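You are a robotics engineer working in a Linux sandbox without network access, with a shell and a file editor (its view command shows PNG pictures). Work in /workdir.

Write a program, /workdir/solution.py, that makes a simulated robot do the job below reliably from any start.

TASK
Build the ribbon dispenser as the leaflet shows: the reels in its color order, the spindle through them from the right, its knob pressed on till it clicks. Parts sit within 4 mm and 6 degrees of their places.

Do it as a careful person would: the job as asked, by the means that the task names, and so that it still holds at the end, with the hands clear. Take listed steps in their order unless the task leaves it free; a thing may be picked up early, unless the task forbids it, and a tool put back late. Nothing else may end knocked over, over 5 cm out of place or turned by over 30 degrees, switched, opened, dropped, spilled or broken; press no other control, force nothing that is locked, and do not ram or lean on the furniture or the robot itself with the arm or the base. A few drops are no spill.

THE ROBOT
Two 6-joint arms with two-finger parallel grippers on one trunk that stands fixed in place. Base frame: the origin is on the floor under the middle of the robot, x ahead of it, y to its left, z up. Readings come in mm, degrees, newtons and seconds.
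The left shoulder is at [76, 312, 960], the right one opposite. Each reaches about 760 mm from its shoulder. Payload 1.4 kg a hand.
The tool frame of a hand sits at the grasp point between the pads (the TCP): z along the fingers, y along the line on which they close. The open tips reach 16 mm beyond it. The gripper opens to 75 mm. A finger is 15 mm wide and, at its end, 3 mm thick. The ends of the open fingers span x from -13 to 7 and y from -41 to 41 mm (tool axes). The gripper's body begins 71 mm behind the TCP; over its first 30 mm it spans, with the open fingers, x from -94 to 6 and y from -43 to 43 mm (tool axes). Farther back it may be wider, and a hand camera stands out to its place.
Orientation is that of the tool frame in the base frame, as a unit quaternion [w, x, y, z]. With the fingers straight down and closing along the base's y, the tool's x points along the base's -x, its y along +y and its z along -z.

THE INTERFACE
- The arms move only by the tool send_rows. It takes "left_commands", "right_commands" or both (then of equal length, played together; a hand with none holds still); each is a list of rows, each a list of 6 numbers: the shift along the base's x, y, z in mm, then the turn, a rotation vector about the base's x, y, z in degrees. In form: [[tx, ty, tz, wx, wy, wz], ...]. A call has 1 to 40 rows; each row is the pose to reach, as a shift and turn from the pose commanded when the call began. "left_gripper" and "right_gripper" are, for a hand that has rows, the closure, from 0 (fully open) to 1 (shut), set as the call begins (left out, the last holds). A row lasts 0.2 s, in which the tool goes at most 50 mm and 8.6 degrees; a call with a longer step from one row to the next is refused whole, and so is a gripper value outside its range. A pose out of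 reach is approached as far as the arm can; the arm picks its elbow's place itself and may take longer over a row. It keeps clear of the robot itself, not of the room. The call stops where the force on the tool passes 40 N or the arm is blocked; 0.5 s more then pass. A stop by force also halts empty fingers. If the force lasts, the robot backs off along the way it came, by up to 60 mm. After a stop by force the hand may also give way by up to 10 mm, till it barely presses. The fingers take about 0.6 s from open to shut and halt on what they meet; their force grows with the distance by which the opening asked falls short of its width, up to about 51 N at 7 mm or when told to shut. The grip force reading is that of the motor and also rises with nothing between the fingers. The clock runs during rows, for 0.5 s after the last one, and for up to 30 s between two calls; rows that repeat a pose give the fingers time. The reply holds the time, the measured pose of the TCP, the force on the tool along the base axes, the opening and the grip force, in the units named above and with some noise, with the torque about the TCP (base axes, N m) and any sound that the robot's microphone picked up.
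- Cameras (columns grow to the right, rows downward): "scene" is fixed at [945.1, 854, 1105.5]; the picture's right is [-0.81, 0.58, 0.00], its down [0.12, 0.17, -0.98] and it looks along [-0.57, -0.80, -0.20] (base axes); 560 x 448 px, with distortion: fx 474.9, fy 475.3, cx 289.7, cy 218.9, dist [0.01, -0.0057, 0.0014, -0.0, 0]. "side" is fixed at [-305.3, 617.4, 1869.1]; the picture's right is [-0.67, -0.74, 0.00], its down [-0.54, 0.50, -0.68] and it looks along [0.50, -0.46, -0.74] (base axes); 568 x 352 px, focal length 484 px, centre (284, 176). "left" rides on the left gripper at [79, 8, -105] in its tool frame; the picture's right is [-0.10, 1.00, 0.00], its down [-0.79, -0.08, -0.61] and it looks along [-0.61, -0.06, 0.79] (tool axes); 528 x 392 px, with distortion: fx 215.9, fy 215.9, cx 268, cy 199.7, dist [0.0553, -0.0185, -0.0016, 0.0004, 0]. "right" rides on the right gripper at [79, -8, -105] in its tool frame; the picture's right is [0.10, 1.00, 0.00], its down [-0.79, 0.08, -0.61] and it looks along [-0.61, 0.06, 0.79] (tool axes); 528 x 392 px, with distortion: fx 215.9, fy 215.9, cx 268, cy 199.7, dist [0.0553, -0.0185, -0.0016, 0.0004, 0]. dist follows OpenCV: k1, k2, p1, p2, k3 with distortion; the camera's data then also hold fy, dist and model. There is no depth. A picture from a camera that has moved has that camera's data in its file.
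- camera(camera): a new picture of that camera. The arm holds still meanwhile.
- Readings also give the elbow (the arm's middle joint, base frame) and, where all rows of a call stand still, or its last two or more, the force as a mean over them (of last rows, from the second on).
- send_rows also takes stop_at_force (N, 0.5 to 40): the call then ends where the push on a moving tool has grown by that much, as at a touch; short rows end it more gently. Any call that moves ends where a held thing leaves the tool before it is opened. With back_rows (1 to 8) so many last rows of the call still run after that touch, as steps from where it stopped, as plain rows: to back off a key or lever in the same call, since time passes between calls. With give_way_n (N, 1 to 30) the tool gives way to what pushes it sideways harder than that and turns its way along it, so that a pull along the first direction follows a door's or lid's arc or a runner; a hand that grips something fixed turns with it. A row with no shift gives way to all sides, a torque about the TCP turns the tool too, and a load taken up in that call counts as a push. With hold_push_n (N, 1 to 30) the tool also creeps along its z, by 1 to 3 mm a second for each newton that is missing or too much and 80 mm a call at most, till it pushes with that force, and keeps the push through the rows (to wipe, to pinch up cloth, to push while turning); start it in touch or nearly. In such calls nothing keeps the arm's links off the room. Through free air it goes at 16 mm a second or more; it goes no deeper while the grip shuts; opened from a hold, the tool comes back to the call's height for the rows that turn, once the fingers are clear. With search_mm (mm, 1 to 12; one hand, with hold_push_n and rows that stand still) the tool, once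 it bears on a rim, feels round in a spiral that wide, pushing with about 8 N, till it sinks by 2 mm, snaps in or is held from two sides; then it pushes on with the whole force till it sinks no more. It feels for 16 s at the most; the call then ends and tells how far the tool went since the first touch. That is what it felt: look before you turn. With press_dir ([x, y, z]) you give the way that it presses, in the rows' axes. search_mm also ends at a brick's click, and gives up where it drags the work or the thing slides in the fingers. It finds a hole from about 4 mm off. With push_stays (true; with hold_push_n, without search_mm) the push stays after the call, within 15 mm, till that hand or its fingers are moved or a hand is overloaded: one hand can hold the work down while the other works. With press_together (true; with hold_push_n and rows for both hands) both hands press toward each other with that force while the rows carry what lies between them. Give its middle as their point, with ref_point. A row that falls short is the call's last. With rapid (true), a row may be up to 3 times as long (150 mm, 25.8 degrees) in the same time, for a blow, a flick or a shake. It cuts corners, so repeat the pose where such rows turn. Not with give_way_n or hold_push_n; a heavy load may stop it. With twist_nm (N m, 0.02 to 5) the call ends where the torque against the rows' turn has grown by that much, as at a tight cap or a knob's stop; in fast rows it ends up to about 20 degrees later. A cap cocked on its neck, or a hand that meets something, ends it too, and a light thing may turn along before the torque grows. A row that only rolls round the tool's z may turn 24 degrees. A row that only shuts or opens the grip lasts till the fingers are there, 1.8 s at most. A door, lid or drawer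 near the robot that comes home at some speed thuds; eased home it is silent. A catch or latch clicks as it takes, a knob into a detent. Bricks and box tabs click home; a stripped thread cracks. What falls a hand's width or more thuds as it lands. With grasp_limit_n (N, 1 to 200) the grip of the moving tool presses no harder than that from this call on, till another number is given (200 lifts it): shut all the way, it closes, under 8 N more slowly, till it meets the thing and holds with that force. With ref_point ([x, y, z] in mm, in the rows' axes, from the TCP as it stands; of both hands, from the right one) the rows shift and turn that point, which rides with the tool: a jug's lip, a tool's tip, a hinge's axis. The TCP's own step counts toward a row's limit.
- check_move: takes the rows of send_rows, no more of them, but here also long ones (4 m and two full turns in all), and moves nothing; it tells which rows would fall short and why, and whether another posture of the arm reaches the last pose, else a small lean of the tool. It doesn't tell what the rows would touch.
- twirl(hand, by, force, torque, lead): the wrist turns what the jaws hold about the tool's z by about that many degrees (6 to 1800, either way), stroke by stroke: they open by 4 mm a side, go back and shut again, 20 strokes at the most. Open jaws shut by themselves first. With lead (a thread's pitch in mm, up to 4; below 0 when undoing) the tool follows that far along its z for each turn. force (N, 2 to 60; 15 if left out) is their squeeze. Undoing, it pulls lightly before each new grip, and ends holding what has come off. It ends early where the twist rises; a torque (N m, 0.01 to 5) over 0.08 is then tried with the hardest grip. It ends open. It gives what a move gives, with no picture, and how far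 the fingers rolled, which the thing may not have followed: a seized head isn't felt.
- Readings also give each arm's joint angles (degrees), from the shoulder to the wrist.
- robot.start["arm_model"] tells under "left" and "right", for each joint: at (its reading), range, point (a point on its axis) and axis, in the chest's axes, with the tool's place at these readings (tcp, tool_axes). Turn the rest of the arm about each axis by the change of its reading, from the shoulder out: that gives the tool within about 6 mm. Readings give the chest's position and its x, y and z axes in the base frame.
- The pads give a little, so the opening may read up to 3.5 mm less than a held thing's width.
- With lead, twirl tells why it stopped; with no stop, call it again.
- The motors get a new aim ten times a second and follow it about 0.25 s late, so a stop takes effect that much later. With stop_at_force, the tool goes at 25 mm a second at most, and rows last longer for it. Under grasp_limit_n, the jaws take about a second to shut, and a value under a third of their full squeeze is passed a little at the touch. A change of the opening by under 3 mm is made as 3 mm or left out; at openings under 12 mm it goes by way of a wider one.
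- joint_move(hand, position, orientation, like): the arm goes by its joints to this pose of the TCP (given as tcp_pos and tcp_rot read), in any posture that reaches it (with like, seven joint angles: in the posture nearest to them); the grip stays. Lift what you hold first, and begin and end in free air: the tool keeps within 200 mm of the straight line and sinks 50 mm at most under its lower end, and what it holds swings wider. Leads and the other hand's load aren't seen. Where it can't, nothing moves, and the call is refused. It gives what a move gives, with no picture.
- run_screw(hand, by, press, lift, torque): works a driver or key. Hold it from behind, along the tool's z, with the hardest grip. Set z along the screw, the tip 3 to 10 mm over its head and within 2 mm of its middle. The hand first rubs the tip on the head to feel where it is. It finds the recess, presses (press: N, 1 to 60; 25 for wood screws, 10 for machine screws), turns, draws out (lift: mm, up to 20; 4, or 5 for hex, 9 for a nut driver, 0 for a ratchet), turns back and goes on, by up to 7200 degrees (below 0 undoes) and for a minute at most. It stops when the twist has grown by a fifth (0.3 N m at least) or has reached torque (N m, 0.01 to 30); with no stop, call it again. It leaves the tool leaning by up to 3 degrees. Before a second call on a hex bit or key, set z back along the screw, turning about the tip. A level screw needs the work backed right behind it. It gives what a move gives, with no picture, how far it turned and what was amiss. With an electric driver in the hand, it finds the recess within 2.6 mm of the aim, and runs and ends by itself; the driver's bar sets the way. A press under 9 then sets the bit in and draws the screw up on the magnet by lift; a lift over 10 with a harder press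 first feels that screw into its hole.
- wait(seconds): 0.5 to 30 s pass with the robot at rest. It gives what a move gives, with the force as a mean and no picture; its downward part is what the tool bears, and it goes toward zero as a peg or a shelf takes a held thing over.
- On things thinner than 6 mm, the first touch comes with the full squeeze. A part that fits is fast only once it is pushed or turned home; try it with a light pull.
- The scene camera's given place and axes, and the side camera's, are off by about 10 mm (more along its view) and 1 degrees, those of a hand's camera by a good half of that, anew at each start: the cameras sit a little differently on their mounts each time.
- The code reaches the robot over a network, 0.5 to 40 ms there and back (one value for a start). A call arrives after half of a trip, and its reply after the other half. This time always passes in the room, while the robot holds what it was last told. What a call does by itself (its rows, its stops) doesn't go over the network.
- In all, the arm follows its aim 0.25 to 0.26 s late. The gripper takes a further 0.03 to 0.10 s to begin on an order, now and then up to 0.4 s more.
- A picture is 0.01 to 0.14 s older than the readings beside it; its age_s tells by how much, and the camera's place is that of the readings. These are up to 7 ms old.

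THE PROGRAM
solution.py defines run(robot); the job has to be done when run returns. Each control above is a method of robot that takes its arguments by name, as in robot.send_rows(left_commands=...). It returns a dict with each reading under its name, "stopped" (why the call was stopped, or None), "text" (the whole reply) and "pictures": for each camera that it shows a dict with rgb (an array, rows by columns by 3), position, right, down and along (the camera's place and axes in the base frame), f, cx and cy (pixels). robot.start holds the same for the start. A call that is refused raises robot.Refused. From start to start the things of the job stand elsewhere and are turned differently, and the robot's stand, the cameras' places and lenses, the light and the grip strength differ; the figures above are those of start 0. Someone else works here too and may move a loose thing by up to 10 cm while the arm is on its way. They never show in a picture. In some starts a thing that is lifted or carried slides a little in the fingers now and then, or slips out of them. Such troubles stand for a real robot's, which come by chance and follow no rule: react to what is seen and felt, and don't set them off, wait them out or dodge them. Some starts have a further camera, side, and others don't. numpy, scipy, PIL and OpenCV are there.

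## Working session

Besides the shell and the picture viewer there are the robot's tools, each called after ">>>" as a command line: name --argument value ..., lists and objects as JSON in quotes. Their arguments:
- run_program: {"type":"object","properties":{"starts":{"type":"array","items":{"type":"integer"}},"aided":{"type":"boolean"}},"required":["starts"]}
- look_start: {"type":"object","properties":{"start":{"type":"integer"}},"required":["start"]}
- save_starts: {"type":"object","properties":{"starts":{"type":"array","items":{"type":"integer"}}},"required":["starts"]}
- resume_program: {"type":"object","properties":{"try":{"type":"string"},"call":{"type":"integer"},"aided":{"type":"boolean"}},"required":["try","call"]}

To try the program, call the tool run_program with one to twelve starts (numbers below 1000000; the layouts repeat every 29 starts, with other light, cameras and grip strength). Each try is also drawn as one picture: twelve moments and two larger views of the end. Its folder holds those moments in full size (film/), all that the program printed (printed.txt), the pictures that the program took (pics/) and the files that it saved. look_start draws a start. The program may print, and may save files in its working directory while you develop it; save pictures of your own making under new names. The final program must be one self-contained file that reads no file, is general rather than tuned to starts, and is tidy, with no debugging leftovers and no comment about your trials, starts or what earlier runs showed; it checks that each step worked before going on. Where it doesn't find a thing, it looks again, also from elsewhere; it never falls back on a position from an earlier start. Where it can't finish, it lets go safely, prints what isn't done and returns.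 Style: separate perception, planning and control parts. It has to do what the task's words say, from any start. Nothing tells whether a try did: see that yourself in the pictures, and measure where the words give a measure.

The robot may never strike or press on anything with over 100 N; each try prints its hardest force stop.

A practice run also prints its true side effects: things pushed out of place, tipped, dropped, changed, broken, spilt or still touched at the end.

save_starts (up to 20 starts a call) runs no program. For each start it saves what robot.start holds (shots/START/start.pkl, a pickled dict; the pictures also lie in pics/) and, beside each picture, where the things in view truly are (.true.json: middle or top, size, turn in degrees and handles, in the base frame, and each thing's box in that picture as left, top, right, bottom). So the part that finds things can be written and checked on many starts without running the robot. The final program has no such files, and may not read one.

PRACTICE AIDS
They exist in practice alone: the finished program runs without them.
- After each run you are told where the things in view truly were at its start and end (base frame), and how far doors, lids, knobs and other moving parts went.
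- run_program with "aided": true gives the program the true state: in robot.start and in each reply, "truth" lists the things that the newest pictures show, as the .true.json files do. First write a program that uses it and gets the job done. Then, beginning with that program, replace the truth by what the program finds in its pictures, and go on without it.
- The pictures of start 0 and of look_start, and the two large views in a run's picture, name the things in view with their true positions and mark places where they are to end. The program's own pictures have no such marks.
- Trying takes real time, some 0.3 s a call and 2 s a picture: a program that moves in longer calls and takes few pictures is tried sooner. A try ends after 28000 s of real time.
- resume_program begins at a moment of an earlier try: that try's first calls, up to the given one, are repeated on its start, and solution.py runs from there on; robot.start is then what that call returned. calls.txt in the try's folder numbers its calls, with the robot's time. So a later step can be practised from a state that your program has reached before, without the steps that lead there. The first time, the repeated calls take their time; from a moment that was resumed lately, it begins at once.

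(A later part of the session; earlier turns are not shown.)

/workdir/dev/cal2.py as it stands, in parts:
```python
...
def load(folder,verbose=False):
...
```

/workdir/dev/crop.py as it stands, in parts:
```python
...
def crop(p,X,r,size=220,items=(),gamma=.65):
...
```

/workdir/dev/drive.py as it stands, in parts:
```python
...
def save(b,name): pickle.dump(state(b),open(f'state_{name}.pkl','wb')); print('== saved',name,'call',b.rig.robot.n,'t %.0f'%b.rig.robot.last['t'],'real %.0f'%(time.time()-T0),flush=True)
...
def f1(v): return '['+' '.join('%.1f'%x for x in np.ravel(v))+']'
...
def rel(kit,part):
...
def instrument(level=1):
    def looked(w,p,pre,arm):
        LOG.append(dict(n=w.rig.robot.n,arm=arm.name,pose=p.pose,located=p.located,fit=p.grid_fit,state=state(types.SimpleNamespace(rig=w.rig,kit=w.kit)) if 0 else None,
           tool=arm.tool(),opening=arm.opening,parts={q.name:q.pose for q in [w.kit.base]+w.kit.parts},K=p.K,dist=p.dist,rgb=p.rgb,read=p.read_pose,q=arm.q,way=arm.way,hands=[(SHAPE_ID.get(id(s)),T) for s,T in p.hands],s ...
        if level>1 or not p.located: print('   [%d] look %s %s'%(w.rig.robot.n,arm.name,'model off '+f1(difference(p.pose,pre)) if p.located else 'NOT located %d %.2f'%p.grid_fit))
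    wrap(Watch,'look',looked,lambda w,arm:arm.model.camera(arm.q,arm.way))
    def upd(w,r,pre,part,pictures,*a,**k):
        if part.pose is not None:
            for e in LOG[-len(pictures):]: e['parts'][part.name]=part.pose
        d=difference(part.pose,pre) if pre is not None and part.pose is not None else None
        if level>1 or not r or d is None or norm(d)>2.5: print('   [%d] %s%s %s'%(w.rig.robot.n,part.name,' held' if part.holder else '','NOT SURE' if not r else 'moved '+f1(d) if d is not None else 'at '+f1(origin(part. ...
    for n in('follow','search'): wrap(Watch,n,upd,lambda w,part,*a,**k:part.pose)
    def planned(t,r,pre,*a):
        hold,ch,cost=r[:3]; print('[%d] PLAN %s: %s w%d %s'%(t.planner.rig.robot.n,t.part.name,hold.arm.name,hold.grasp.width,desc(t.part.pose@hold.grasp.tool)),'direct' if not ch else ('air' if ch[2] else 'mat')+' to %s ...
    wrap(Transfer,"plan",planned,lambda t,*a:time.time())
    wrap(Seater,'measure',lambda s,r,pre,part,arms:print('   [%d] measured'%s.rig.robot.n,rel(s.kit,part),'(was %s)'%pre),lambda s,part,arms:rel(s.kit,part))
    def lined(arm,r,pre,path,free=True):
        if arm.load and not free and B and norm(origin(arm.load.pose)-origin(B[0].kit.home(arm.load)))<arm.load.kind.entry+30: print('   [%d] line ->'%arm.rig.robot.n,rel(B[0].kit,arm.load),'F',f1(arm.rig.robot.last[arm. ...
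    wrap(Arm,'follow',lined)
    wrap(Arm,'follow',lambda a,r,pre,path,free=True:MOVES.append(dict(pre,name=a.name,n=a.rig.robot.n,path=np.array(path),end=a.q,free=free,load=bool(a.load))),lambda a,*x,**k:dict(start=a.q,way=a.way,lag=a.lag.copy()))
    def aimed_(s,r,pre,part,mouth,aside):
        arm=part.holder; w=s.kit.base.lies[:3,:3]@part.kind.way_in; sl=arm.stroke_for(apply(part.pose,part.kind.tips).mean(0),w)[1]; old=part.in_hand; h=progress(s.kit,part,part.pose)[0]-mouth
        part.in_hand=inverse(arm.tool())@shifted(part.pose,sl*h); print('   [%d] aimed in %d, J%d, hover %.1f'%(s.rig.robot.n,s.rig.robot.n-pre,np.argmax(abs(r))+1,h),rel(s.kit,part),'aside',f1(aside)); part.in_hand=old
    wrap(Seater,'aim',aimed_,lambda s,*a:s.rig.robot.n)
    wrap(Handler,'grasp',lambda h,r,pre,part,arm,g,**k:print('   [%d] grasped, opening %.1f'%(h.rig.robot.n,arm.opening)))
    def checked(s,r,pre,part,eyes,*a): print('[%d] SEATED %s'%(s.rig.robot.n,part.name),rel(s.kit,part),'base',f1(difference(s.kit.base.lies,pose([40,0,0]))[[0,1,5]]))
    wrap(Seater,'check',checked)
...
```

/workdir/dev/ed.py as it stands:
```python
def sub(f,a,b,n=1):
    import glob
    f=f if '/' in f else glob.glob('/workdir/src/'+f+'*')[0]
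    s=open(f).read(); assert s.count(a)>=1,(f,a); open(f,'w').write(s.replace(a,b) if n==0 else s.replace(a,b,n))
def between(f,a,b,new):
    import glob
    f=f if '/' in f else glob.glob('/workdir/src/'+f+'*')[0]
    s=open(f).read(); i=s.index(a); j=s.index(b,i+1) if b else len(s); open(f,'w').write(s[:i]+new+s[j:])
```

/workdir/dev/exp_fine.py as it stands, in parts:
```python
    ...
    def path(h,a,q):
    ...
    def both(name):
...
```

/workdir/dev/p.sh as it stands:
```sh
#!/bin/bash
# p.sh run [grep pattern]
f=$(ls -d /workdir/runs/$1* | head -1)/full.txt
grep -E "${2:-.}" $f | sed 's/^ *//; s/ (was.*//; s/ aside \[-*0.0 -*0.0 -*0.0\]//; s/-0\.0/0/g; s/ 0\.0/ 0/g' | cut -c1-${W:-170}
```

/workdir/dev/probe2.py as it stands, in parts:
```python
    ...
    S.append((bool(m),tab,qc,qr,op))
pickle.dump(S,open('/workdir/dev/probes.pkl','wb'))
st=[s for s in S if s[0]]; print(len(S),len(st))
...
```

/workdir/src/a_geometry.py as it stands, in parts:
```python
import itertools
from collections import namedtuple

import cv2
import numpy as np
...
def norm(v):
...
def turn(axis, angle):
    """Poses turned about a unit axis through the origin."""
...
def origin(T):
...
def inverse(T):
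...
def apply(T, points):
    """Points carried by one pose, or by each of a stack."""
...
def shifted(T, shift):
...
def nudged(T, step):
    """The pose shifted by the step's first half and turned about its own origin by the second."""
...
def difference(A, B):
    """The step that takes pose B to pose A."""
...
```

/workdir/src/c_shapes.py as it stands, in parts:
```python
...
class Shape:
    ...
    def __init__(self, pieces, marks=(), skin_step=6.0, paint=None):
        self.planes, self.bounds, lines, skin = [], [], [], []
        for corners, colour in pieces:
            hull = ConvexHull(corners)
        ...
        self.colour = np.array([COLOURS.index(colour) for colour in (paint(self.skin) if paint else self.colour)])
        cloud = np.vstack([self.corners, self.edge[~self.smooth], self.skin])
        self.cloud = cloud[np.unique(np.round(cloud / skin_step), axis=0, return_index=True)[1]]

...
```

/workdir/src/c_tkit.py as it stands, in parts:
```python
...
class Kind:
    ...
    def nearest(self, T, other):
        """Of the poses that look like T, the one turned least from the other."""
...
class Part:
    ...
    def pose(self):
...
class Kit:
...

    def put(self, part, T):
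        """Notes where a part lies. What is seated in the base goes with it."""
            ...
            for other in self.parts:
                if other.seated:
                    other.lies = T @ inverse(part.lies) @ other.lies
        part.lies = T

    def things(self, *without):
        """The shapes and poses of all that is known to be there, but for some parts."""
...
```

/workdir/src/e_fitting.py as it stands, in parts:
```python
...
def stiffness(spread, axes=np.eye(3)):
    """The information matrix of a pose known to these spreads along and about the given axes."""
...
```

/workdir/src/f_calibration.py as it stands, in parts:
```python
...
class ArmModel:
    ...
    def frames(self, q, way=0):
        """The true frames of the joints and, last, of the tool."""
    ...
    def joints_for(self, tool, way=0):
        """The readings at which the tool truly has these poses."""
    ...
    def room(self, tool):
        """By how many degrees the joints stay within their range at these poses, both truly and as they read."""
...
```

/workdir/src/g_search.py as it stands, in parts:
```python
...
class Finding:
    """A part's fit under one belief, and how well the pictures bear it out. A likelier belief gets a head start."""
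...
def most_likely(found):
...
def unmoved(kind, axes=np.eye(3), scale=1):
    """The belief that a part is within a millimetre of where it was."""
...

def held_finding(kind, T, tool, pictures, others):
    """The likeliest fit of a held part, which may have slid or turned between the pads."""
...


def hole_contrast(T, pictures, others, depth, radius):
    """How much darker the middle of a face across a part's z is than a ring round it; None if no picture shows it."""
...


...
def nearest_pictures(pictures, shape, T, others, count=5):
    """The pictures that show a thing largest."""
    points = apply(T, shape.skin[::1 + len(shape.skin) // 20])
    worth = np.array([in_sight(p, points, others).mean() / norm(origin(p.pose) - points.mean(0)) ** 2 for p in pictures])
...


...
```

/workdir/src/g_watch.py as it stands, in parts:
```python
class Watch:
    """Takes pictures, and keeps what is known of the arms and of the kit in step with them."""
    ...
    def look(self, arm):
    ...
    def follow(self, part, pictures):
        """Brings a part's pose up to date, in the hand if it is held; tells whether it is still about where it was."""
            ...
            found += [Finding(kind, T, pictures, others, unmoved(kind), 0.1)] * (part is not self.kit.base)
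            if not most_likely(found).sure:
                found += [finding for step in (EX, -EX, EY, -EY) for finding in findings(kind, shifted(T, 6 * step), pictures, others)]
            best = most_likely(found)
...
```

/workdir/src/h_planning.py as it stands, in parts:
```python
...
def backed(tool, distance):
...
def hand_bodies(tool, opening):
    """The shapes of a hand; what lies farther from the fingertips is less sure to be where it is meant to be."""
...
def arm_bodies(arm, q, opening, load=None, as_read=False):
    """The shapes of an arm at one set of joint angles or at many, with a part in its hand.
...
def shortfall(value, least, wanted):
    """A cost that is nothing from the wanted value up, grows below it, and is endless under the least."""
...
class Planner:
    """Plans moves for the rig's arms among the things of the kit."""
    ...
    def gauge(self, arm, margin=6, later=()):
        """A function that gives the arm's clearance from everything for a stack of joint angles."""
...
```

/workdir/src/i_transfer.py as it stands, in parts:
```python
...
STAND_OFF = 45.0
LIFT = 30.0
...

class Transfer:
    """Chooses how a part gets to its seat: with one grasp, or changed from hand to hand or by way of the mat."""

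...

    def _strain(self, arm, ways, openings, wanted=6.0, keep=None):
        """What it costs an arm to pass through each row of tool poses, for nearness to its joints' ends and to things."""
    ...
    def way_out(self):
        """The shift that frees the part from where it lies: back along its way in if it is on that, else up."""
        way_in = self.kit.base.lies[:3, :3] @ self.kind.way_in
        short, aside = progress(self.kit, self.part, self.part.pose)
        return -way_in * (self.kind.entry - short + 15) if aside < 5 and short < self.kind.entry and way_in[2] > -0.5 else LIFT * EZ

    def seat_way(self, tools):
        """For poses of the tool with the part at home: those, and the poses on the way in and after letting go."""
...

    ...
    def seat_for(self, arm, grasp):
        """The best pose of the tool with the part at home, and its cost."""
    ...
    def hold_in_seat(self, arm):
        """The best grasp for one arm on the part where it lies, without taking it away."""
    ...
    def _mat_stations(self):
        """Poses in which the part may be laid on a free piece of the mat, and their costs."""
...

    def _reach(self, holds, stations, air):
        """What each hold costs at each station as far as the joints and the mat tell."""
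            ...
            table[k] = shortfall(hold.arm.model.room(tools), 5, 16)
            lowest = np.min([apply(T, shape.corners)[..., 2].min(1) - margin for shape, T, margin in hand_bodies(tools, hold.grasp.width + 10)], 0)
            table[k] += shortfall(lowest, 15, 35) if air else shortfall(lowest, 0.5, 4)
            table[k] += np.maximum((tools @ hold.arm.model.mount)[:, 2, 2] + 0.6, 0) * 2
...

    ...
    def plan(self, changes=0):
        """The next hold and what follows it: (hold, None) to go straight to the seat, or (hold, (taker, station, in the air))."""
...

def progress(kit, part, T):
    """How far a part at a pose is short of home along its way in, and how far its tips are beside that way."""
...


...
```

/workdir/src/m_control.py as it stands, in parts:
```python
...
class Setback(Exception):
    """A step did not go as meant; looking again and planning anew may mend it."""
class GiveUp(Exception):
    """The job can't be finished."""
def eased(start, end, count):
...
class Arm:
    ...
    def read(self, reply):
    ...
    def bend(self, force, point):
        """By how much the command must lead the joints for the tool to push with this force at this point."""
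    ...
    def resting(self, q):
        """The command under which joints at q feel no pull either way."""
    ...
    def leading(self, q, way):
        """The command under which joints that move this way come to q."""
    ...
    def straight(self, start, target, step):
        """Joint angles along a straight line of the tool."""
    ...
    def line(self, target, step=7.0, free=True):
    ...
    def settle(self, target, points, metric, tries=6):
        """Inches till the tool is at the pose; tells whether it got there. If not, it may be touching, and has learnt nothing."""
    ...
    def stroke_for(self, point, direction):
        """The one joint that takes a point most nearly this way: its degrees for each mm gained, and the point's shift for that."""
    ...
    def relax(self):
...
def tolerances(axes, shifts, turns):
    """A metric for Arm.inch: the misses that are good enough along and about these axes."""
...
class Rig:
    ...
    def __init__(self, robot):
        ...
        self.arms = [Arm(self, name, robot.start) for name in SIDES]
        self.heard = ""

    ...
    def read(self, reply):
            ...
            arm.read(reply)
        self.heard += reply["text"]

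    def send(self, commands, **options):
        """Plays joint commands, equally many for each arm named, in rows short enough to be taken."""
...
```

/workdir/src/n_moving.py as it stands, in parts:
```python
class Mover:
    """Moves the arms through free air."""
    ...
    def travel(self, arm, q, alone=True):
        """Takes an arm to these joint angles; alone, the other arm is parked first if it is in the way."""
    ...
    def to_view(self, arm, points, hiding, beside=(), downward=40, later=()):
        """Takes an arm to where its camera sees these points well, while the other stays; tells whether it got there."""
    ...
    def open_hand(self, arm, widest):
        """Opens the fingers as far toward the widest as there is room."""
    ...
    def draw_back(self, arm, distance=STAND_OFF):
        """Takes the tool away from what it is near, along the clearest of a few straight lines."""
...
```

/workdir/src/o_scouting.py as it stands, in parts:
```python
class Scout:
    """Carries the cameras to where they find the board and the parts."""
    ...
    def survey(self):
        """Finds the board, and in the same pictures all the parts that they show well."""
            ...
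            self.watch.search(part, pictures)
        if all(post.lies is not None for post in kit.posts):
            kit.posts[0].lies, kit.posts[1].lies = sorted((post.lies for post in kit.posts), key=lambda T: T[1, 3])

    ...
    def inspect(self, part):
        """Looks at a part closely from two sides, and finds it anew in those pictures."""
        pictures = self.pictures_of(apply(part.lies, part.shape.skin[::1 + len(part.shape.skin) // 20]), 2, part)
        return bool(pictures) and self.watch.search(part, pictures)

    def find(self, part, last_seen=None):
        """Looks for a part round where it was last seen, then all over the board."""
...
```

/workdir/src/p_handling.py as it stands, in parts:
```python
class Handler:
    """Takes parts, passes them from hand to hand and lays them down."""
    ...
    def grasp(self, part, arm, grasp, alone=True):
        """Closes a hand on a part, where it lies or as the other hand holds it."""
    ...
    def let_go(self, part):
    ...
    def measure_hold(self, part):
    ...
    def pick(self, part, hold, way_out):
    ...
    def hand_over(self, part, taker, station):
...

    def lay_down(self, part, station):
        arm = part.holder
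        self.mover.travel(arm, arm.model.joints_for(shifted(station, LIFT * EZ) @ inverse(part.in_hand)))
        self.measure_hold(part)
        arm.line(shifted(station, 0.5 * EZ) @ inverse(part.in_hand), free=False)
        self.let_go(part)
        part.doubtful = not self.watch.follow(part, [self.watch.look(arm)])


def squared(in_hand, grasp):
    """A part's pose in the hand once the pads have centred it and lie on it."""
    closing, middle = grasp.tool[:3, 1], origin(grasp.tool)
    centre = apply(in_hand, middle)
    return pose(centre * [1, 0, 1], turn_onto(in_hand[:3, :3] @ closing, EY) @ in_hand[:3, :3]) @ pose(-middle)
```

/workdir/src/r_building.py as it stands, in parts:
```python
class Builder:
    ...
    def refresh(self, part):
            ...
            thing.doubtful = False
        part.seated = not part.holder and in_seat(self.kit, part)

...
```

View /workdir/view/a.png

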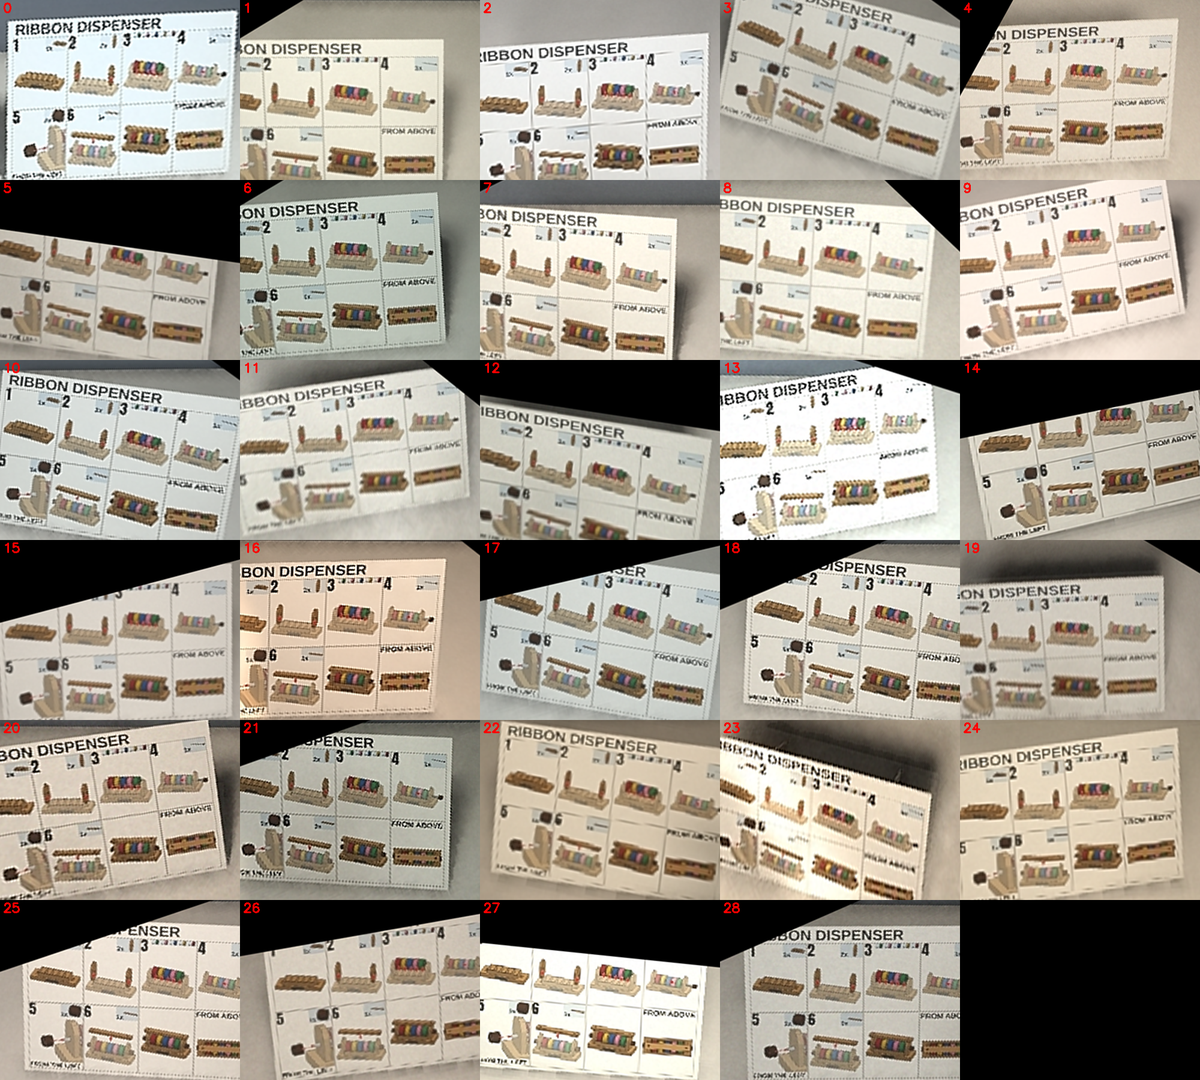

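```bash
cd /workdir; cat > /tmp/e1.py <<'E'
import sys; sys.path.insert(0,'/workdir/dev')
from ed import *
between('g_search','def held_finding','def hole_contrast','''def seat_finding(kind, T, home, way_in, pictures, others):
    """The fit of a part that its seat guides, so that it can only have slid along its way in."""
    start = shifted(kind.nearest(home, T), way_in * (way_in @ (origin(T) - origin(home))))
    prior = unmoved(kind)
    prior[:3, :3] -= 0.95 * np.outer(way_in, way_in)
    return Finding(kind, start, pictures, others, prior, 0.25)


def held_finding(kind, T, tool, pictures, others):
    """The likeliest fit of a held part, which may have slid or turned between the pads. One picture alone is easily misread."""
    slid, lead = stiffness([4, 1.5, 4, 3, 8, 3], tool), 0.03 if len(pictures) > 1 else 0.2
    steady = Finding(kind, T, pictures, others, unmoved(kind, tool, [1, 0.7, 1, 0.7, 1, 0.7]), 0.07 + lead)
    best = most_likely([steady, Finding(kind, T, pictures, others, slid)])
    slides = [pose(step * axis) for axis in (EX, EZ) for step in (-4, 4)] + [turn(EY, angle * 50 / max(kind.shape.radius, 50)) for angle in (-7, 7)]
    for _ in range(4):
        starts = tool @ np.array(slides) @ inverse(tool) @ best.pose
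        other = most_likely([Finding(kind, start, pictures, others, slid, blurs=(2, 1.2, 0.7)) for start in starts])
        if other.worth < best.worth + lead * best.sure:
            break
        best = other
    return best


''')
sub('g_watch','''            if not most_likely(found).sure:
''','''            if part is not self.kit.base and self.kit.guided(part):
                found.append(seat_finding(kind, T, self.kit.home(part), self.kit.way_in(part), pictures, others))
            if not most_likely(found).sure:
''')
between('i_transfer','def progress(kit',None,'')
s=open('/workdir/src/i_transfer.py').read().rstrip()+'\n\n\n'; open('/workdir/src/i_transfer.py','w').write(s)
sub('c_tkit','''    def put(self, part, T):''','''    def way_in(self, part):
        return self.base.lies[:3, :3] @ part.kind.way_in

    def progress(self, part):
        """How far a part is short of home along its way in, how far its tips are beside that way, and how far it is turned."""
        home = part.kind.nearest(self.home(part), part.pose)
        miss = apply(home, part.kind.tips) - apply(part.pose, part.kind.tips)
        return (miss @ self.way_in(part)).mean(), norm(np.cross(miss, self.way_in(part))).max(), norm(difference(home, part.pose)[3:])

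    def guided(self, part):
        """Whether a part is some way into its seat."""
        short, aside, turned = self.progress(part)
        return -5 < short < part.kind.entry and aside < 6 and turned < 12

    def in_seat(self, part):
        short, aside, turned = self.progress(part)
        return abs(short) < 2.5 and aside < 3 and turned < 5

    def put(self, part, T):''')
between('i_transfer','        way_in = self.kit.base.lies[:3, :3] @ self.kind.way_in\n        short, aside','    def seat_way','''        way_in = self.kit.way_in(self.part)
        if self.kit.guided(self.part) and way_in[2] > -0.5:
            return -way_in * (self.kind.entry - self.kit.progress(self.part)[0] + 15)
        return LIFT * EZ

''')
sub('i_transfer','way_in = self.kit.base.lies[:3, :3] @ self.kind.way_in','way_in = self.kit.way_in(self.part)')
sub('r_building','in_seat(self.kit, part)','self.kit.in_seat(part)')
E
python3 /tmp/e1.py
cat > src/q_seating.py <<'E'
class Seater:
    """Puts a held part into its seat, watched by both hand cameras."""

    HOVER = 5.0
    PRESS_FORCES = (3, 6, 9, 12, 15, 18, 22, 26, 30, 34)

    def __init__(self, handler):
        self.handler, self.mover, self.watch, self.planner = handler, handler.mover, handler.watch, handler.planner
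        self.rig, self.kit = handler.rig, handler.kit

    def short(self, part):
        return self.kit.progress(part)[0]

    def goal(self, part, short, aside=np.zeros(3)):
        """The tool's pose with the part on its way in, so far short of home and with its tips so far aside."""
        way_in = self.kit.way_in(part)
        T = shifted(part.kind.nearest(self.kit.home(part), part.pose), -short * way_in)
        if part is self.kit.spindle:
            T = nudged(T, np.r_[0 * aside, np.degrees(np.cross(way_in, aside)) / norm(part.kind.tips[0])])
        else:
            T = shifted(T, aside)
        return T @ inverse(part.in_hand)

    def measure(self, eyes, *things):
        """Brings the base, and some other things, up to date from new pictures."""
        pictures = [self.watch.look(arm) for arm in eyes]
        for thing in (self.kit.base, *things):
            if not self.watch.follow(thing, pictures):
                thing.doubtful = True
                raise Setback(f"the {thing.name} is not seen where it should be")

    def come_near(self, part):
        """Carries the part to before its seat, and the other hand's camera to where it sees both. Gives the arms that look."""
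        arm, kind = part.holder, part.kind
        other = self.rig.other(arm)
        tool, _ = Transfer(self.planner, part).seat_for(arm, part.grasp._replace(tool=inverse(part.in_hand)))
        self.mover.travel(arm, arm.model.joints_for(shifted(tool, -self.kit.way_in(part) * (kind.entry + kind.lead))))
        near_tips = part.shape.skin[norm(part.shape.skin[:, None] - kind.tips).min(1) < 100]
        points = apply(self.goal(part, kind.entry + 10) @ part.in_hand, np.vstack([near_tips[::1 + len(near_tips) // 20], kind.tips.repeat(4, 0)]))
        hiding = self.kit.things(part) + [body[:2] for body in arm_bodies(arm, arm.q, arm.opening)]
        later = [self.goal(part, short) for short in (-10, kind.entry / 2)] + [backed(self.goal(part, 0), STAND_OFF)]
        seen = self.mover.to_view(other, points, hiding, [origin(arm.tool() @ arm.model.mount)], 35, arm.model.joints_for(np.array(later)))
        eyes = [arm] + [other] * seen
        self.measure(eyes, part)
        if not np.isfinite(Transfer(self.planner, part).seat_for(arm, part.grasp._replace(tool=inverse(part.in_hand)))[1]):
            raise Setback(f"the {part.name} can't be seated as it is held")
        return eyes

    def aim(self, part, mouth, aside):
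        """Brings the part to where a stroke of one joint takes it into a mouth; gives that stroke for each mm."""
        arm, kind, way_in = part.holder, part.kind, self.kit.way_in(part)
        stroke, slant = arm.stroke_for(apply(part.pose, kind.tips).mean(0), way_in)
        target = shifted(self.goal(part, mouth, aside), -self.HOVER * slant)
        metric = tolerances(self.kit.base.lies, *kind.aim)
        metric[:3, :3] = metric[:3, :3] @ (np.eye(3) + np.outer(way_in - slant, way_in))
        if norm(difference(target, arm.tool()) * [1, 1, 1, 2, 2, 2]) > 8:
            arm.line(target, free=mouth == kind.entry)
        arm.settle(target, apply(part.in_hand, kind.tips), metric, 10)
        return stroke

    def enter(self, part, eyes, mouth):
        """Finds the way into a mouth; where the part lands on its rim it is drawn back and aimed anew, a little to one side.

        The loose base gives way to a level push, so there only pictures tell whether the part went in.
        """
        arm, kind = part.holder, part.kind
        in_view = [part] * (mouth == kind.entry)
        for attempt in range(8):
            aside = self.planner.random.normal(size=3) * kind.aim[0] * (kind.way_in == 0) * min(attempt / 2, 1 if in_view else 2)
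            self.aim(part, mouth, aside)
            self.measure(eyes, *in_view)
            stroke = self.aim(part, mouth, aside)
            inside = arm.q + stroke * (self.short(part) - mouth + 1.5)
            onward = arm.straight(arm.model.frames(inside, arm.way)[6], self.goal(part, mouth - 9), 4)
            arm.follow([*eased(arm.q, inside, 4), inside, *onward], free=False)
            if part is self.kit.spindle:
                self.measure(eyes)
            if self.short(part) < mouth - 4:
                return
            arm.line(self.goal(part, mouth + self.HOVER), free=False)
        raise Setback(f"the {part.name} does not find its way in")

    def push_home(self, part):
        for beyond in (1, 4, 8):
            part.holder.line(self.goal(part, -beyond), step=4, free=False)
            if self.short(part) < 1.5:
                break

    def back_up(self, arm):
        """Takes hold of the spindle's head, so that the knob has something to be pressed against."""
        spindle = self.kit.spindle
        self.handler.grasp(spindle, arm, Transfer(self.planner, spindle).hold_in_seat(arm), alone=False)
        arm.relax()

    def press(self, knob):
        """Presses knob and spindle together, harder and harder, until the knob clicks."""
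        way = self.kit.way_in(knob)
        pushes = {knob.holder: way, self.kit.spindle.holder: -way}
        starts = {arm: (arm.q, arm.bend(push, origin(arm.load.pose)), origin(arm.load.pose)) for arm, push in pushes.items()}
        last = 0
        for force in self.PRESS_FORCES:
            ramp = np.linspace(last, force, 4)[[1, 2, 3, 3]]
            self.rig.send({arm: [arm.leading(q, np.clip(2 * bend, -1, 1)) + f * bend for f in ramp] for arm, (q, bend, _) in starts.items()})
            last = force
            if self.rig.clicked or max(norm(origin(arm.load.pose) - place) for arm, (_, _, place) in starts.items()) > 15:
                break
        self.rig.send({arm: np.linspace(arm.command, arm.resting(arm.q), 5)[1:] for arm in starts})
        if not self.rig.clicked:
            raise Setback("the knob does not click")

    def seat(self, part):
        eyes = self.come_near(part)
        if part is self.kit.knob:
            self.back_up(self.rig.other(part.holder))
            self.enter(part, eyes[:1], part.kind.entry)
            self.rig.clicked = False
            self.press(part)
            self.handler.let_go(self.kit.spindle)
        else:
            for mouth in part.kind.mouths:
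                self.enter(part, eyes, mouth)
            self.push_home(part)
        self.handler.let_go(part)
        self.check(part, eyes)

    def check(self, part, eyes):
        pictures = [self.watch.look(arm) for arm in eyes]
        self.watch.follow(self.kit.base, pictures)
        for thing in [self.kit.spindle] * (part is self.kit.knob) + [part]:
            thing.doubtful = not self.watch.follow(thing, pictures)
            thing.seated = not thing.doubtful and self.kit.in_seat(thing)
        if not part.seated:
            part.doubtful = True
            raise Setback(f"the {part.name} is not seen in its seat")


E
python3 - <<'E'
import sys; sys.path.insert(0,'/workdir/dev')
from ed import *
sub('m_control','self.heard = ""','self.clicked = False')
sub('m_control','self.heard += reply["text"]','self.clicked |= any("heard" in line and ("snap" in line or "click" in line) for line in reply["text"].splitlines())')
D='/workdir/dev/drive.py'
sub(D,"lambda s,r,pre,part,arms:print('   [%d] measured'%s.rig.robot.n,rel(s.kit,part),'(was %s)'%pre),lambda s,part,arms:rel(s.kit,part))","lambda s,r,pre,arms,*ps:print('   [%d] measured'%s.rig.robot.n,rel(s.kit,arms[0].load),'base',f1(difference(s.kit.base.lies,pre)[[0,1,5]])),lambda s,*a:s.kit.base.lies)")
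sub(D,"progress(s.kit,part,part.pose)[0]","s.kit.progress(part)[0]")
E
grep -n "heard" runs/026_start5/full.txt | head -3; cat dev/p.sh >/dev/null; dev/p.sh 026 | sed -n '/PLAN knob/,$p' | head -40
```

```text
92:   [296] heard: snap
[240] PLAN knob: left w24 yaw-115 tilt45 direct cost 2.0  0.3s
[248] grasped, opening 22.6
[250] knob held moved [-2.9 -4.6 -0.1 -1.1 0.4 0]
[255] knob held moved [0 1.2 5.7 1.8 0 0.4]
[255] measured tips [-1.3 31.9 5.0] turn [1.8 0 0.6]
[258] spindle moved [-1.9 -2.6 -0.9 -7.7 0 -4.6]
knob: the spindle is 31 mm from where it was
[260] PLAN knob: left w24 yaw-90 tilt45 direct cost 0.6  0.2s
[264] measured tips [0.7 29.1 0.8] turn [-0.3 0 1.0]
[269] spindle moved [0.9 1.3 -1.6 -0.5 -0.3 -2.3]
knob: the spindle is 9 mm from where it was
[273] PLAN knob: left w24 yaw-90 tilt47 direct cost 0.9  0.2s
[278] measured tips [-0.6 30.6 -1.2] turn [0.4 0 0.3]
[284] grasped, opening 22.6
[287] aimed in 2, J1, hover 5.1 tips [-0.1 11.0 0.3] turn [0.1 0 -1.0]
[288] measured tips [2.1 16.3 0.3] turn [0.1 0 -1.6]
[289] aimed in 1, J1, hover 5.3 tips [0.1 11.0 0.3] turn [0.1 0 -1.2]
[290] line -> tips [0.2 2.8 -1.1] turn [0.2 0 -0.1] F [1.8 -0.6 -0.4]
[296] heard: snap
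knob: the knob does not click
[302] line -> tips [-4.1 23.1 23.9] turn [-0.1 0 -0.5] F [1.4 -6.4 -3.2]
[305] PLAN knob: left w24 yaw-91 tilt48 air to right w24 at [20.0 76.0 190.0] cost 9.9  3.4s
[307] knob held moved [0.1 -1.4 -3.0 1.6 -0.1 -0.5]
[310] knob held moved [0.1 9.1 -4.3 1.2 0 -0.1]
knob: the knob is 10 mm from where it was
knob: no way is found for the knob
knob: no way is found for the knob
if part not in b.kit.reels: b.fit(part); save(b,str(k))
~~~~~^^^^^^
File "/workdir/src/r_building.py", line 59, in fit
raise GiveUp(f"the {part.name} is not fitted")
lib.GiveUp: the knob is not fitted
calls 312 pictures 54 real 511
```

```bash
cd /workdir; cat > src/r_building.py <<'E'
class Builder:
    """Goes through the leaflet's steps."""

    ATTEMPTS = 8

    def __init__(self, robot):
        self.rig, self.kit = Rig(robot), Kit()
        self.planner, self.watch = Planner(self.rig, self.kit), Watch(self.rig, self.kit)
        self.mover = Mover(self.planner)
        self.scout, self.handler = Scout(self.mover, self.watch), Handler(self.mover, self.watch)
        self.seater = Seater(self.handler)

    def bring(self, part):
        """Takes the part, changes the hold until one suits its seat, and seats it."""
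        for changes in range(4):
            transfer = Transfer(self.planner, part)
            hold, change, _ = transfer.plan(changes)
            if not part.holder:
                self.handler.pick(part, hold, transfer.way_out())
            if change is None:
                return self.seater.seat(part)
            taker, station, in_air = change
            if in_air:
                self.handler.hand_over(part, taker, station)
            else:
                self.handler.lay_down(part, station)
        raise Setback(f"the {part.name} comes no nearer its seat")

    def recover(self):
        """After a setback: notes what the hands still hold, and takes them into free air."""
        kit = self.kit
        for arm in self.rig.arms:
            part = arm.load
            if part and arm.opening < part.grasp.width - 4.5:
                part.lies, part.doubtful, part.holder, arm.load = part.pose, True, None, None
            elif part and part.seated:
                self.handler.let_go(part)
            elif part and kit.guided(part):
                arm.line(shifted(arm.tool(), Transfer(self.planner, part).way_out()), free=False)
            if not arm.load and arm.opening < 70:
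                self.mover.open_hand(arm, arm.opening + 30)
            if self.planner.gauge(arm)(arm.q[None])[0] < 8:
                self.mover.draw_back(arm)

    def refresh(self, part):
        """Makes sure of where the base and the part are."""
        if part.holder and part.doubtful and not self.scout.inspect_held(part):
            self.handler.put_aside(part)
        for thing in (self.kit.base, part):
            if not thing.holder and (thing.lies is None or thing.doubtful and not self.scout.inspect(thing)):
                self.scout.find(thing, thing.lies)
            thing.doubtful = False
        part.seated = not part.holder and self.kit.in_seat(part) and (part is not self.kit.knob or self.rig.clicked)

    def fit(self, part):
        for attempt in range(self.ATTEMPTS):
            try:
                if attempt:
                    self.recover()
                if not part.seated:
                    self.refresh(part)
                if not part.seated:
                    self.bring(part)
                return
            except Setback as setback:
                print(f"{part.name}: {setback}")
        raise GiveUp(f"the {part.name} is not fitted")

    def build(self):
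        self.scout.survey()
        for part in self.kit.parts:
            self.fit(part)

    def withdraw(self):
        """Lays down whatever is still held and takes both hands clear."""
        steps = [self.recover] + [partial(self.handler.put_aside, part) for part in self.kit.parts] + [partial(self.mover.park, arm) for arm in self.rig.arms]
        for step in steps:
            try:
                step()
            except Setback as setback:
                print(f"while withdrawing: {setback}")


def run(robot):
    builder = Builder(robot)
    try:
        builder.build()
    except (GiveUp, Setback) as reason:
        print(f"Giving up: {reason}.")
    builder.withdraw()
    missing = [part.name for part in builder.kit.parts if not part.seated]
    print(f"Not done: {', '.join(missing)}." if missing else "The ribbon dispenser is built.")
E
cat > /tmp/e2.py <<'E'
import sys; sys.path.insert(0,'/workdir/dev')
from ed import *
sub('a_geo','from collections import namedtuple\n','from collections import namedtuple\nfrom functools import partial\n')
sub('q_seat','''            self.enter(part, eyes[:1], part.kind.entry)
            self.rig.clicked = False
            self.press(part)
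''','''            self.rig.clicked = False
            self.enter(part, eyes[:1], part.kind.entry)
            self.press(part)
''')
sub('q_seat','''        arm.relax()

    def press''','''        spindle.seated = True
        arm.relax()

    def press''')
sub('q_seat','''            last = force
''','''            last, knob.seated = force, self.rig.clicked
''')
between('q_seat','        for thing in [self.kit.spindle] * (part is','        if not part.seated:','''        if part is self.kit.knob:
            self.watch.follow(self.kit.spindle, pictures)
        seen = self.watch.follow(part, pictures)
        part.seated = part.seated or seen and self.kit.in_seat(part)
''')
sub('c_tkit','''                if other.seated:
''','''                if other.seated and not other.holder:
''')
sub('p_hand','''    def lay_down(self, part, station):
        arm = part.holder
        self.mover.travel(arm, arm.model.joints_for(shifted(station, LIFT * EZ) @ inverse(part.in_hand)))
        self.measure_hold(part)
        arm.line(shifted(station, 0.5 * EZ) @ inverse(part.in_hand), free=False)
        self.let_go(part)
        part.doubtful = not self.watch.follow(part, [self.watch.look(arm)])
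''','''    def lay_down(self, part, station):
        arm = part.holder
        self.mover.travel(arm, arm.model.joints_for(shifted(station, LIFT * EZ) @ inverse(part.in_hand)))
        self.watch.follow(part, [self.watch.look(arm)])
        arm.line(shifted(station, 0.5 * EZ) @ inverse(part.in_hand), free=False)
        self.let_go(part)
        part.doubtful = not self.watch.follow(part, [self.watch.look(arm)])

    def put_aside(self, part):
        """Lays a part on the mat, if it is held."""
        if part.holder:
            self.lay_down(part, Transfer(self.planner, part).spot_aside())
            part.doubtful = True
''')
sub('i_transfer','''    def _reach(self, holds''','''    def spot_aside(self):
        """Where the held part can be let go of on the mat, or as near over it as the fingers allow."""
        arm, (stations, costs) = self.part.holder, self._mat_stations()
        tools = stations @ inverse(self.part.in_hand)
        raised = np.maximum(2 - lowest_point(tools, arm.opening + 16), 0)
        tools = shifted(tools, np.outer(raised, EZ))
        ways = np.stack([tools, backed(tools, STAND_OFF), shifted(tools, LIFT * EZ)], 1)
        costs = costs + raised / 2 + shortfall(arm.model.room(ways).min(1), 5, 16)
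        rows = np.argsort(costs)[:40]
        costs = costs[rows] + self._strain(arm, ways[rows], np.full(len(rows), arm.opening + 16))
        if not np.isfinite(costs).any():
            raise Setback(f"no place is found to lay the {self.part.name} down")
        return tools[rows[np.argmin(costs)]] @ self.part.in_hand

    def _reach(self, holds''')
sub('i_transfer','''            lowest = np.min([apply(T, shape.corners)[..., 2].min(1) - margin for shape, T, margin in hand_bodies(tools, hold.grasp.width + 10)], 0)
''','''            lowest = lowest_point(tools, hold.grasp.width + 10)
''')
sub('i_transfer','''class Transfer:''','''def lowest_point(tools, opening):
    return np.min([apply(T, shape.corners)[..., 2].min(1) - margin for shape, T, margin in hand_bodies(tools, opening)], 0)


class Transfer:''')
sub('o_scout','''    def find(self''','''    def inspect_held(self, part):
        """Looks at a held part with the other hand's camera; tells whether it is found in the fingers."""
        arm = part.holder
        other, pictures = self.rig.other(arm), [self.watch.look(arm)]
        hiding = self.kit.things(part) + [body[:2] for body in arm_bodies(arm, arm.q, arm.opening)]
        for _ in range(2):
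            if self.mover.to_view(other, apply(part.pose, part.shape.sketch), hiding, [origin(p.pose) for p in pictures], 30):
                pictures.append(self.watch.look(other))
        return self.watch.follow(part, pictures)

    def find(self''')
sub('o_scout','part.shape.skin[::1 + len(part.shape.skin) // 20]','part.shape.sketch')
sub('g_search','shape.skin[::1 + len(shape.skin) // 20]','shape.sketch')
sub('c_shapes','''        cloud = np.vstack([self.corners''','''        self.sketch = self.skin[::1 + len(self.skin) // 20]
        cloud = np.vstack([self.corners''')
sub('o_scout','''        if all(post.lies''','''        kit.knob.doubtful = kit.rail.doubtful = True
        if all(post.lies''')
E
python3 /tmp/e2.py; python3 -c "
import sys; sys.path.insert(0,'dev')
from drive import *"; sed -i 's/^def run(robot):\n    builder/XX/' src/r_building.py; cat solution.py
```

```text
import sys
sys.path.insert(0,'/workdir/dev')
from drive import *
@guarded
def run(robot):
    b=start(robot,'/workdir/runs/015_start5/state_survey.pkl',level=1)
    b.kit.knob.doubtful=b.kit.rail.doubtful=True
    for p,q in zip(b.kit.parts,Kit().parts): p.seat=q.seat
    b.kit.spindle.lies=SPINDLE_ON_RESTS
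    for k,part in enumerate(b.kit.parts):
        if part not in b.kit.reels: b.fit(part); save(b,str(k))
```

>>> resume_program --try "015_start5" --call 40 --aided true

```text
start 5: the program ran to its end; ended at 462 s after 193 calls; force stops 0; side effects: none; picture: runs/027_start5/film.png
truly, at the start (base frame, mm): dispenser base middle [455.0, 10.0, 771.0], turned -90.0 degrees; end post middle [505.0, 210.0, 799.0], turned -90.0 degrees; end post middle [505.0, 290.0, 799.0], turned -90.0 degrees; ribbon reel middle [403.0, -187.0, 760.0], turned 33.0 degrees; ribbon reel middle [341.0, 388.0, 760.0], turned -65.0 degrees; ribbon reel middle [398.0, -378.0, 760.0], turned 34.0 degrees; ribbon reel middle [299.0, 225.0, 760.0], turned 7.0 degrees; ribbon reel middle [410.0, 260.0, 760.0], turned -122.0 degrees; reel spindle middle [309.0, 5.0, 765.0], turned -180.0 degrees; top rail middle [586.0, -310.0, 758.0], turned -172.0 degrees; spindle knob middle [278.0, -223.0, 759.0], turned -18.0 degrees; ribbon dispenser board middle [415.0, 10.0, 752.0], turned -90.0 degrees
truly, at the end (base frame, mm): dispenser base middle [455.0, 10.0, 771.0], turned -90.0 degrees; end post middle [455.0, -72.0, 805.0], turned -90.0 degrees; end post middle [455.0, 92.0, 805.0], turned -90.0 degrees; ribbon reel middle [403.0, -187.0, 760.0], turned 33.0 degrees; ribbon reel middle [341.0, 388.0, 760.0], turned -65.0 degrees; ribbon reel middle [398.0, -378.0, 760.0], turned 34.0 degrees; ribbon reel middle [299.0, 225.0, 760.0], turned 7.0 degrees; ribbon reel middle [410.0, 260.0, 760.0], turned -122.0 degrees; reel spindle middle [455.0, 7.0, 802.0], turned 180.0 degrees; top rail middle [455.0, 11.0, 849.0], turned -90.0 degrees; spindle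 knob middle [455.0, 109.0, 802.0], turned 180.0 degrees; ribbon dispenser board middle [415.0, 10.0, 752.0], turned -90.0 degrees; ribbon dispenser leaflet middle [735.0, 37.0, 873.0], turned -97.0 degrees
calls 233 pictures 56 real 335
seated: ['rig', 'lef', 'spi', 'kno', 'top']
```

```bash
cd /workdir; dev/p.sh 027 | sed -n '/PLAN spindle/,$p'; python3 - <<'E'
from PIL import Image
im=Image.open('/workdir/runs/027_start5/film.png'); print(im.size)
w,h=im.size
im.crop((0,int(h*0.6),w,h)).resize((1100,int(1100*h*0.4/w))).save('/workdir/view/a.png')
E
```

```text
[99] PLAN spindle: right w24 yaw90 tilt30 direct cost 3.0  0.1s
[107] grasped, opening 22.6
[108] line -> tips [-150.8 -1.1 -10.7] turn [-0.2 0 0.8] F [-0.4 -0.3 -2.3]
[114] measured tips [0.8 -205.8 -1.2] turn [-0.2 0 0.3] base [-0.1 -0.1 -0.6]
[117] aimed in 3, J1, hover 4.6 tips [0.4 -187.5 -0.2] turn [-0.1 0 -0.1]
[119] measured tips [3.5 -192.5 -0.4] turn [0 0 -0.3] base [-0.1 0.1 0.1]
[119] aimed in 0, J1, hover 5.0 tips [0.6 -187.5 -0.4] turn [0 0 -0.3]
[120] line -> tips [0.8 -179.6 -0.6] turn [-0.1 0 0] F [0.1 0 -0.7]
[122] measured tips [0.6 -179.0 0] turn [-0.1 0 0] base [-0.3 -0.1 0.1]
[123] line -> tips [1.6 -28.5 0.1] turn [0.0 0 0] F [-0.3 -0.1 1.7]
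[124] aimed in 2, J1, hover 5.6 tips [-2.9 -23.5 0.2] turn [0.1 0 -0.2]
[126] measured tips [1.9 -29.4 -0.1] turn [0.0 0 -0.3] base [0.6 0.2 0.2]
[135] aimed in 9, J1, hover 3.4 tips [-0.5 -23.5 0.2] turn [0 0 -0.5]
[136] line -> tips [-0.4 -15.0 0.8] turn [0.3 0 0.1] F [-0.3 -0.3 0]
[138] measured tips [0.4 -16.2 1.0] turn [0.3 0 0] base [-0.1 -0.1 -0.1]
[139] line -> tips [0.5 0 0.8] turn [0.2 0 -0.4] F [-1.1 -0.1 -1.3]
[144] SEATED spindle tips [1.0 0.3 -1.8] turn [-0.2 0 -0.3] base [0.2 -0.1 -0.2]
== saved 7 call 144 t 250 real 174
[151] PLAN knob: left w24 yaw-111 tilt45 direct cost 1.9  0.3s
[156] knob moved [-1.3 -2.8 -1.3 -1.7 0.9 0]
[163] grasped, opening 22.9
[170] knob held moved [0.7 -0.2 2.4 2.0 0 1.4]
[170] measured tips [1.2 31.1 1.2] turn [2.0 0 1.0] base [-0.4 0.1 0.2]
[178] grasped, opening 22.6
[181] aimed in 2, J1, hover 5.9 tips [-0.3 11.0 -0.1] turn [-0.2 0 -1.2]
[182] measured tips [2.5 17.0 -0.2] turn [0.1 0 -1.4] base [0 0 0]
[182] aimed in 0, J1, hover 6.0 tips [-0.4 11.0 -0.2] turn [0.1 0 -1.4]
[183] line -> tips [-1.3 2.8 -0.1] turn [0.0 0 -0.2] F [2.9 0.9 -1.6]
[189] heard: snap
[198] knob moved [2.4 1.1 -3.1 -0.1 0 0.8]
[198] SEATED knob tips [0.6 -0.2 0] turn [-1.0 0 0.5] base [-0.2 -0.2 0.1]
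== saved 8 call 198 t 384 real 281
[204] PLAN top rail: right w30 yaw-59 tilt14 direct cost 1.3  0.2s
[212] grasped, opening 28.9
[219] top rail held moved [0.0 -0.2 -1.7 -1.9 0 0]
[219] measured tips [1.7 1.3 35.8 0.7 1.2 31.6] turn [-1.5 -0.3 0.4] base [0.3 0.5 -0.1]
[222] aimed in 3, J2, hover 3.0 tips [-0.5 0.2 12.0 -0.5 0.2 12.0] turn [0 -0.3 0]
[224] measured tips [0.4 -0.5 15.8 1.0 -0.5 14.5] turn [-0.5 -0.2 -0.2] base [0 0 0]
[226] aimed in 2, J2, hover 3.8 tips [0 -0.6 12.3 0.2 -0.6 11.7] turn [-0.2 -0.2 -0.1]
[227] line -> tips [-0.4 0.2 3.9 -0.6 0.2 3.9] turn [0.0 0.1 0.1] F [4.3 2.5 0.9]
[228] line -> tips [0.1 -0.1 0.2 0.3 -0.1 0.2] turn [0 0.1 0] F [1.2 1.4 1.8]
[233] SEATED top rail tips [-0.5 0.2 0 -0.1 0.2 0.2] turn [0.1 -0.1 -0.1] base [0.2 0.2 0]
== saved 9 call 233 t 461 real 335
calls 233 pictures 56 real 335
(1280, 1000)
```

View /workdir/view/a.png

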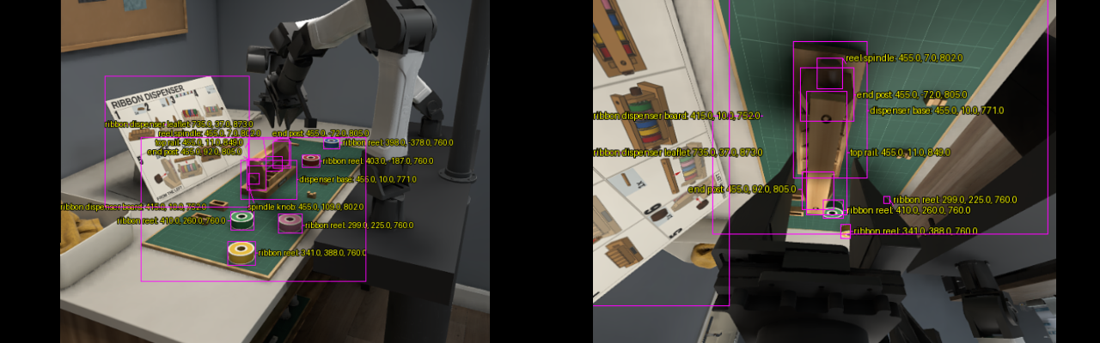

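```bash
cd /workdir; ls runs/027_start5 | head -30; head -c 600 runs/027_start5/printed.txt; tail -3 runs/027_start5/calls.txt | cut -c1-200; du -sh runs; df -h /workdir | tail -1
cat > dev/full.py <<'E'
import sys
sys.path.insert(0,'/workdir/dev')
from drive import *
@guarded
def run(robot):
    b=start(robot)
    try:
        b.scout.survey(); save(b,'survey')
        for k,part in enumerate(b.kit.parts): b.fit(part); save(b,str(k))
    except (GiveUp,Setback) as e: print('GIVEUP',e)
    b.withdraw()
E
cp dev/full.py solution.py
nohup python3 dev/plan.py $(seq 0 28) > /tmp/plan.txt 2>&1 &
```

```text
calls.txt
film
film.png
full.txt
log.pkl
moves.pkl
pics
printed.txt
solution.py
state_0.pkl
state_1.pkl
state_7.pkl
state_8.pkl
state_9.pkl
calls 233 pictures 56 real 335
seated: ['rig', 'lef', 'spi', 'kno', 'top']
231 461.3 s send_rows
232 461.4 s camera
233 461.5 s camera
1.1G	runs
/dev/vda        252G  2.7G   79G   4% /
```

>>> run_program --starts '[3,13]' --aided true

```text
start 3: the program ran to its end; ended at 1056 s after 484 calls; force stops 0; side effects: none; picture: runs/028_start3/film.png
truly, at the start (base frame, mm): dispenser base middle [450.0, 60.0, 771.0], turned -89.0 degrees; end post middle [498.0, 261.0, 799.0], turned -89.0 degrees; end post middle [498.0, 341.0, 799.0], turned -89.0 degrees; ribbon reel middle [381.0, -146.0, 760.0], turned 167.0 degrees; ribbon reel middle [318.0, 373.0, 760.0], turned -102.0 degrees; ribbon reel middle [395.0, -340.0, 760.0], turned -80.0 degrees; ribbon reel middle [348.0, 218.0, 760.0], turned 66.0 degrees; ribbon reel middle [403.0, 310.0, 760.0], turned -121.0 degrees; reel spindle middle [305.0, 53.0, 765.0], turned -179.0 degrees; top rail middle [513.0, -271.0, 763.0], turned 86.0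 degrees; spindle knob middle [268.0, -233.0, 759.0], turned -18.0 degrees; ribbon dispenser board middle [410.0, 60.0, 752.0], turned -89.0 degrees
truly, at the end (base frame, mm): dispenser base middle [451.0, 60.0, 771.0], turned -89.0 degrees; end post middle [451.0, -22.0, 805.0], turned -89.0 degrees; end post middle [450.0, 142.0, 805.0], turned -89.0 degrees; ribbon reel middle [450.0, 117.0, 802.0], turned -179.0 degrees; ribbon reel middle [450.0, 89.0, 802.0], turned 1.0 degrees; ribbon reel middle [451.0, 61.0, 802.0], turned 1.0 degrees; ribbon reel middle [451.0, 33.0, 802.0], turned 1.0 degrees; ribbon reel middle [451.0, 5.0, 802.0], turned -179.0 degrees; reel spindle middle [450.0, 57.0, 802.0], turned -180.0 degrees; top rail middle [513.0, -271.0, 763.0], turned 86.0 degrees; spindle knob middle [311.0, -183.0, 759.0], turned -112.0 degrees; ribbon dispenser board middle [410.0, 60.0, 752.0], turned -89.0 degrees
knob: the knob is not seen in the other hand
knob: the knob is not seen in the other hand
knob: the knob is not seen in the other hand
knob: the knob is not seen in the other hand
knob: the knob is not seen in the other hand
knob: the knob is not seen in the other hand
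GIVEUP the knob is not fitted
calls 484 pictures 133 real 645
seated: ['rig', 'lef', 'red', 'yel', 'blu', 'pin', 'gre', 'spi']

start 13: the program ran to its end; ended at 79 s after 40 calls; force stops 0; side effects: none; picture: runs/028_start13/film.png
truly, at the start (base frame, mm): dispenser base middle [605.0, -40.0, 771.0], turned -90.0 degrees; end post middle [655.0, 160.0, 799.0], turned -90.0 degrees; end post middle [655.0, 240.0, 799.0], turned -90.0 degrees; ribbon reel middle [565.0, -260.0, 760.0], turned 90.0 degrees; ribbon reel middle [501.0, 351.0, 760.0], turned 30.0 degrees; ribbon reel middle [523.0, -400.0, 760.0], turned 162.0 degrees; ribbon reel middle [475.0, 160.0, 760.0], turned -159.0 degrees; ribbon reel middle [578.0, 196.0, 760.0], turned 72.0 degrees; reel spindle middle [459.0, -46.0, 765.0], turned -180.0 degrees; top rail middle [640.0, -302.0, 760.0], turned 82.0 degrees; spindle knob middle [496.0, -276.0, 759.0], turned 60.0 degrees
truly, at the end (base frame, mm): dispenser base middle [605.0, -40.0, 771.0], turned -90.0 degrees; end post middle [655.0, 160.0, 799.0], turned -90.0 degrees; end post middle [655.0, 240.0, 799.0], turned -90.0 degrees; ribbon reel middle [565.0, -260.0, 760.0], turned 90.0 degrees; ribbon reel middle [501.0, 351.0, 760.0], turned 30.0 degrees; ribbon reel middle [523.0, -400.0, 760.0], turned 162.0 degrees; ribbon reel middle [475.0, 160.0, 760.0], turned -159.0 degrees; ribbon reel middle [578.0, 196.0, 760.0], turned 72.0 degrees; reel spindle middle [459.0, -46.0, 765.0], turned -180.0 degrees; top rail middle [640.0, -302.0, 760.0], turned 82.0 degrees; spindle knob middle [496.0, -276.0, 759.0], turned 60.0 degrees
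right post: no way is found for the right post
right post: no way is found for the right post
right post: no way is found for the right post
right post: no way is found for the right post
right post: no way is found for the right post
right post: no way is found for the right post
GIVEUP the right post is not fitted
calls 40 pictures 0 real 82
seated: []
```

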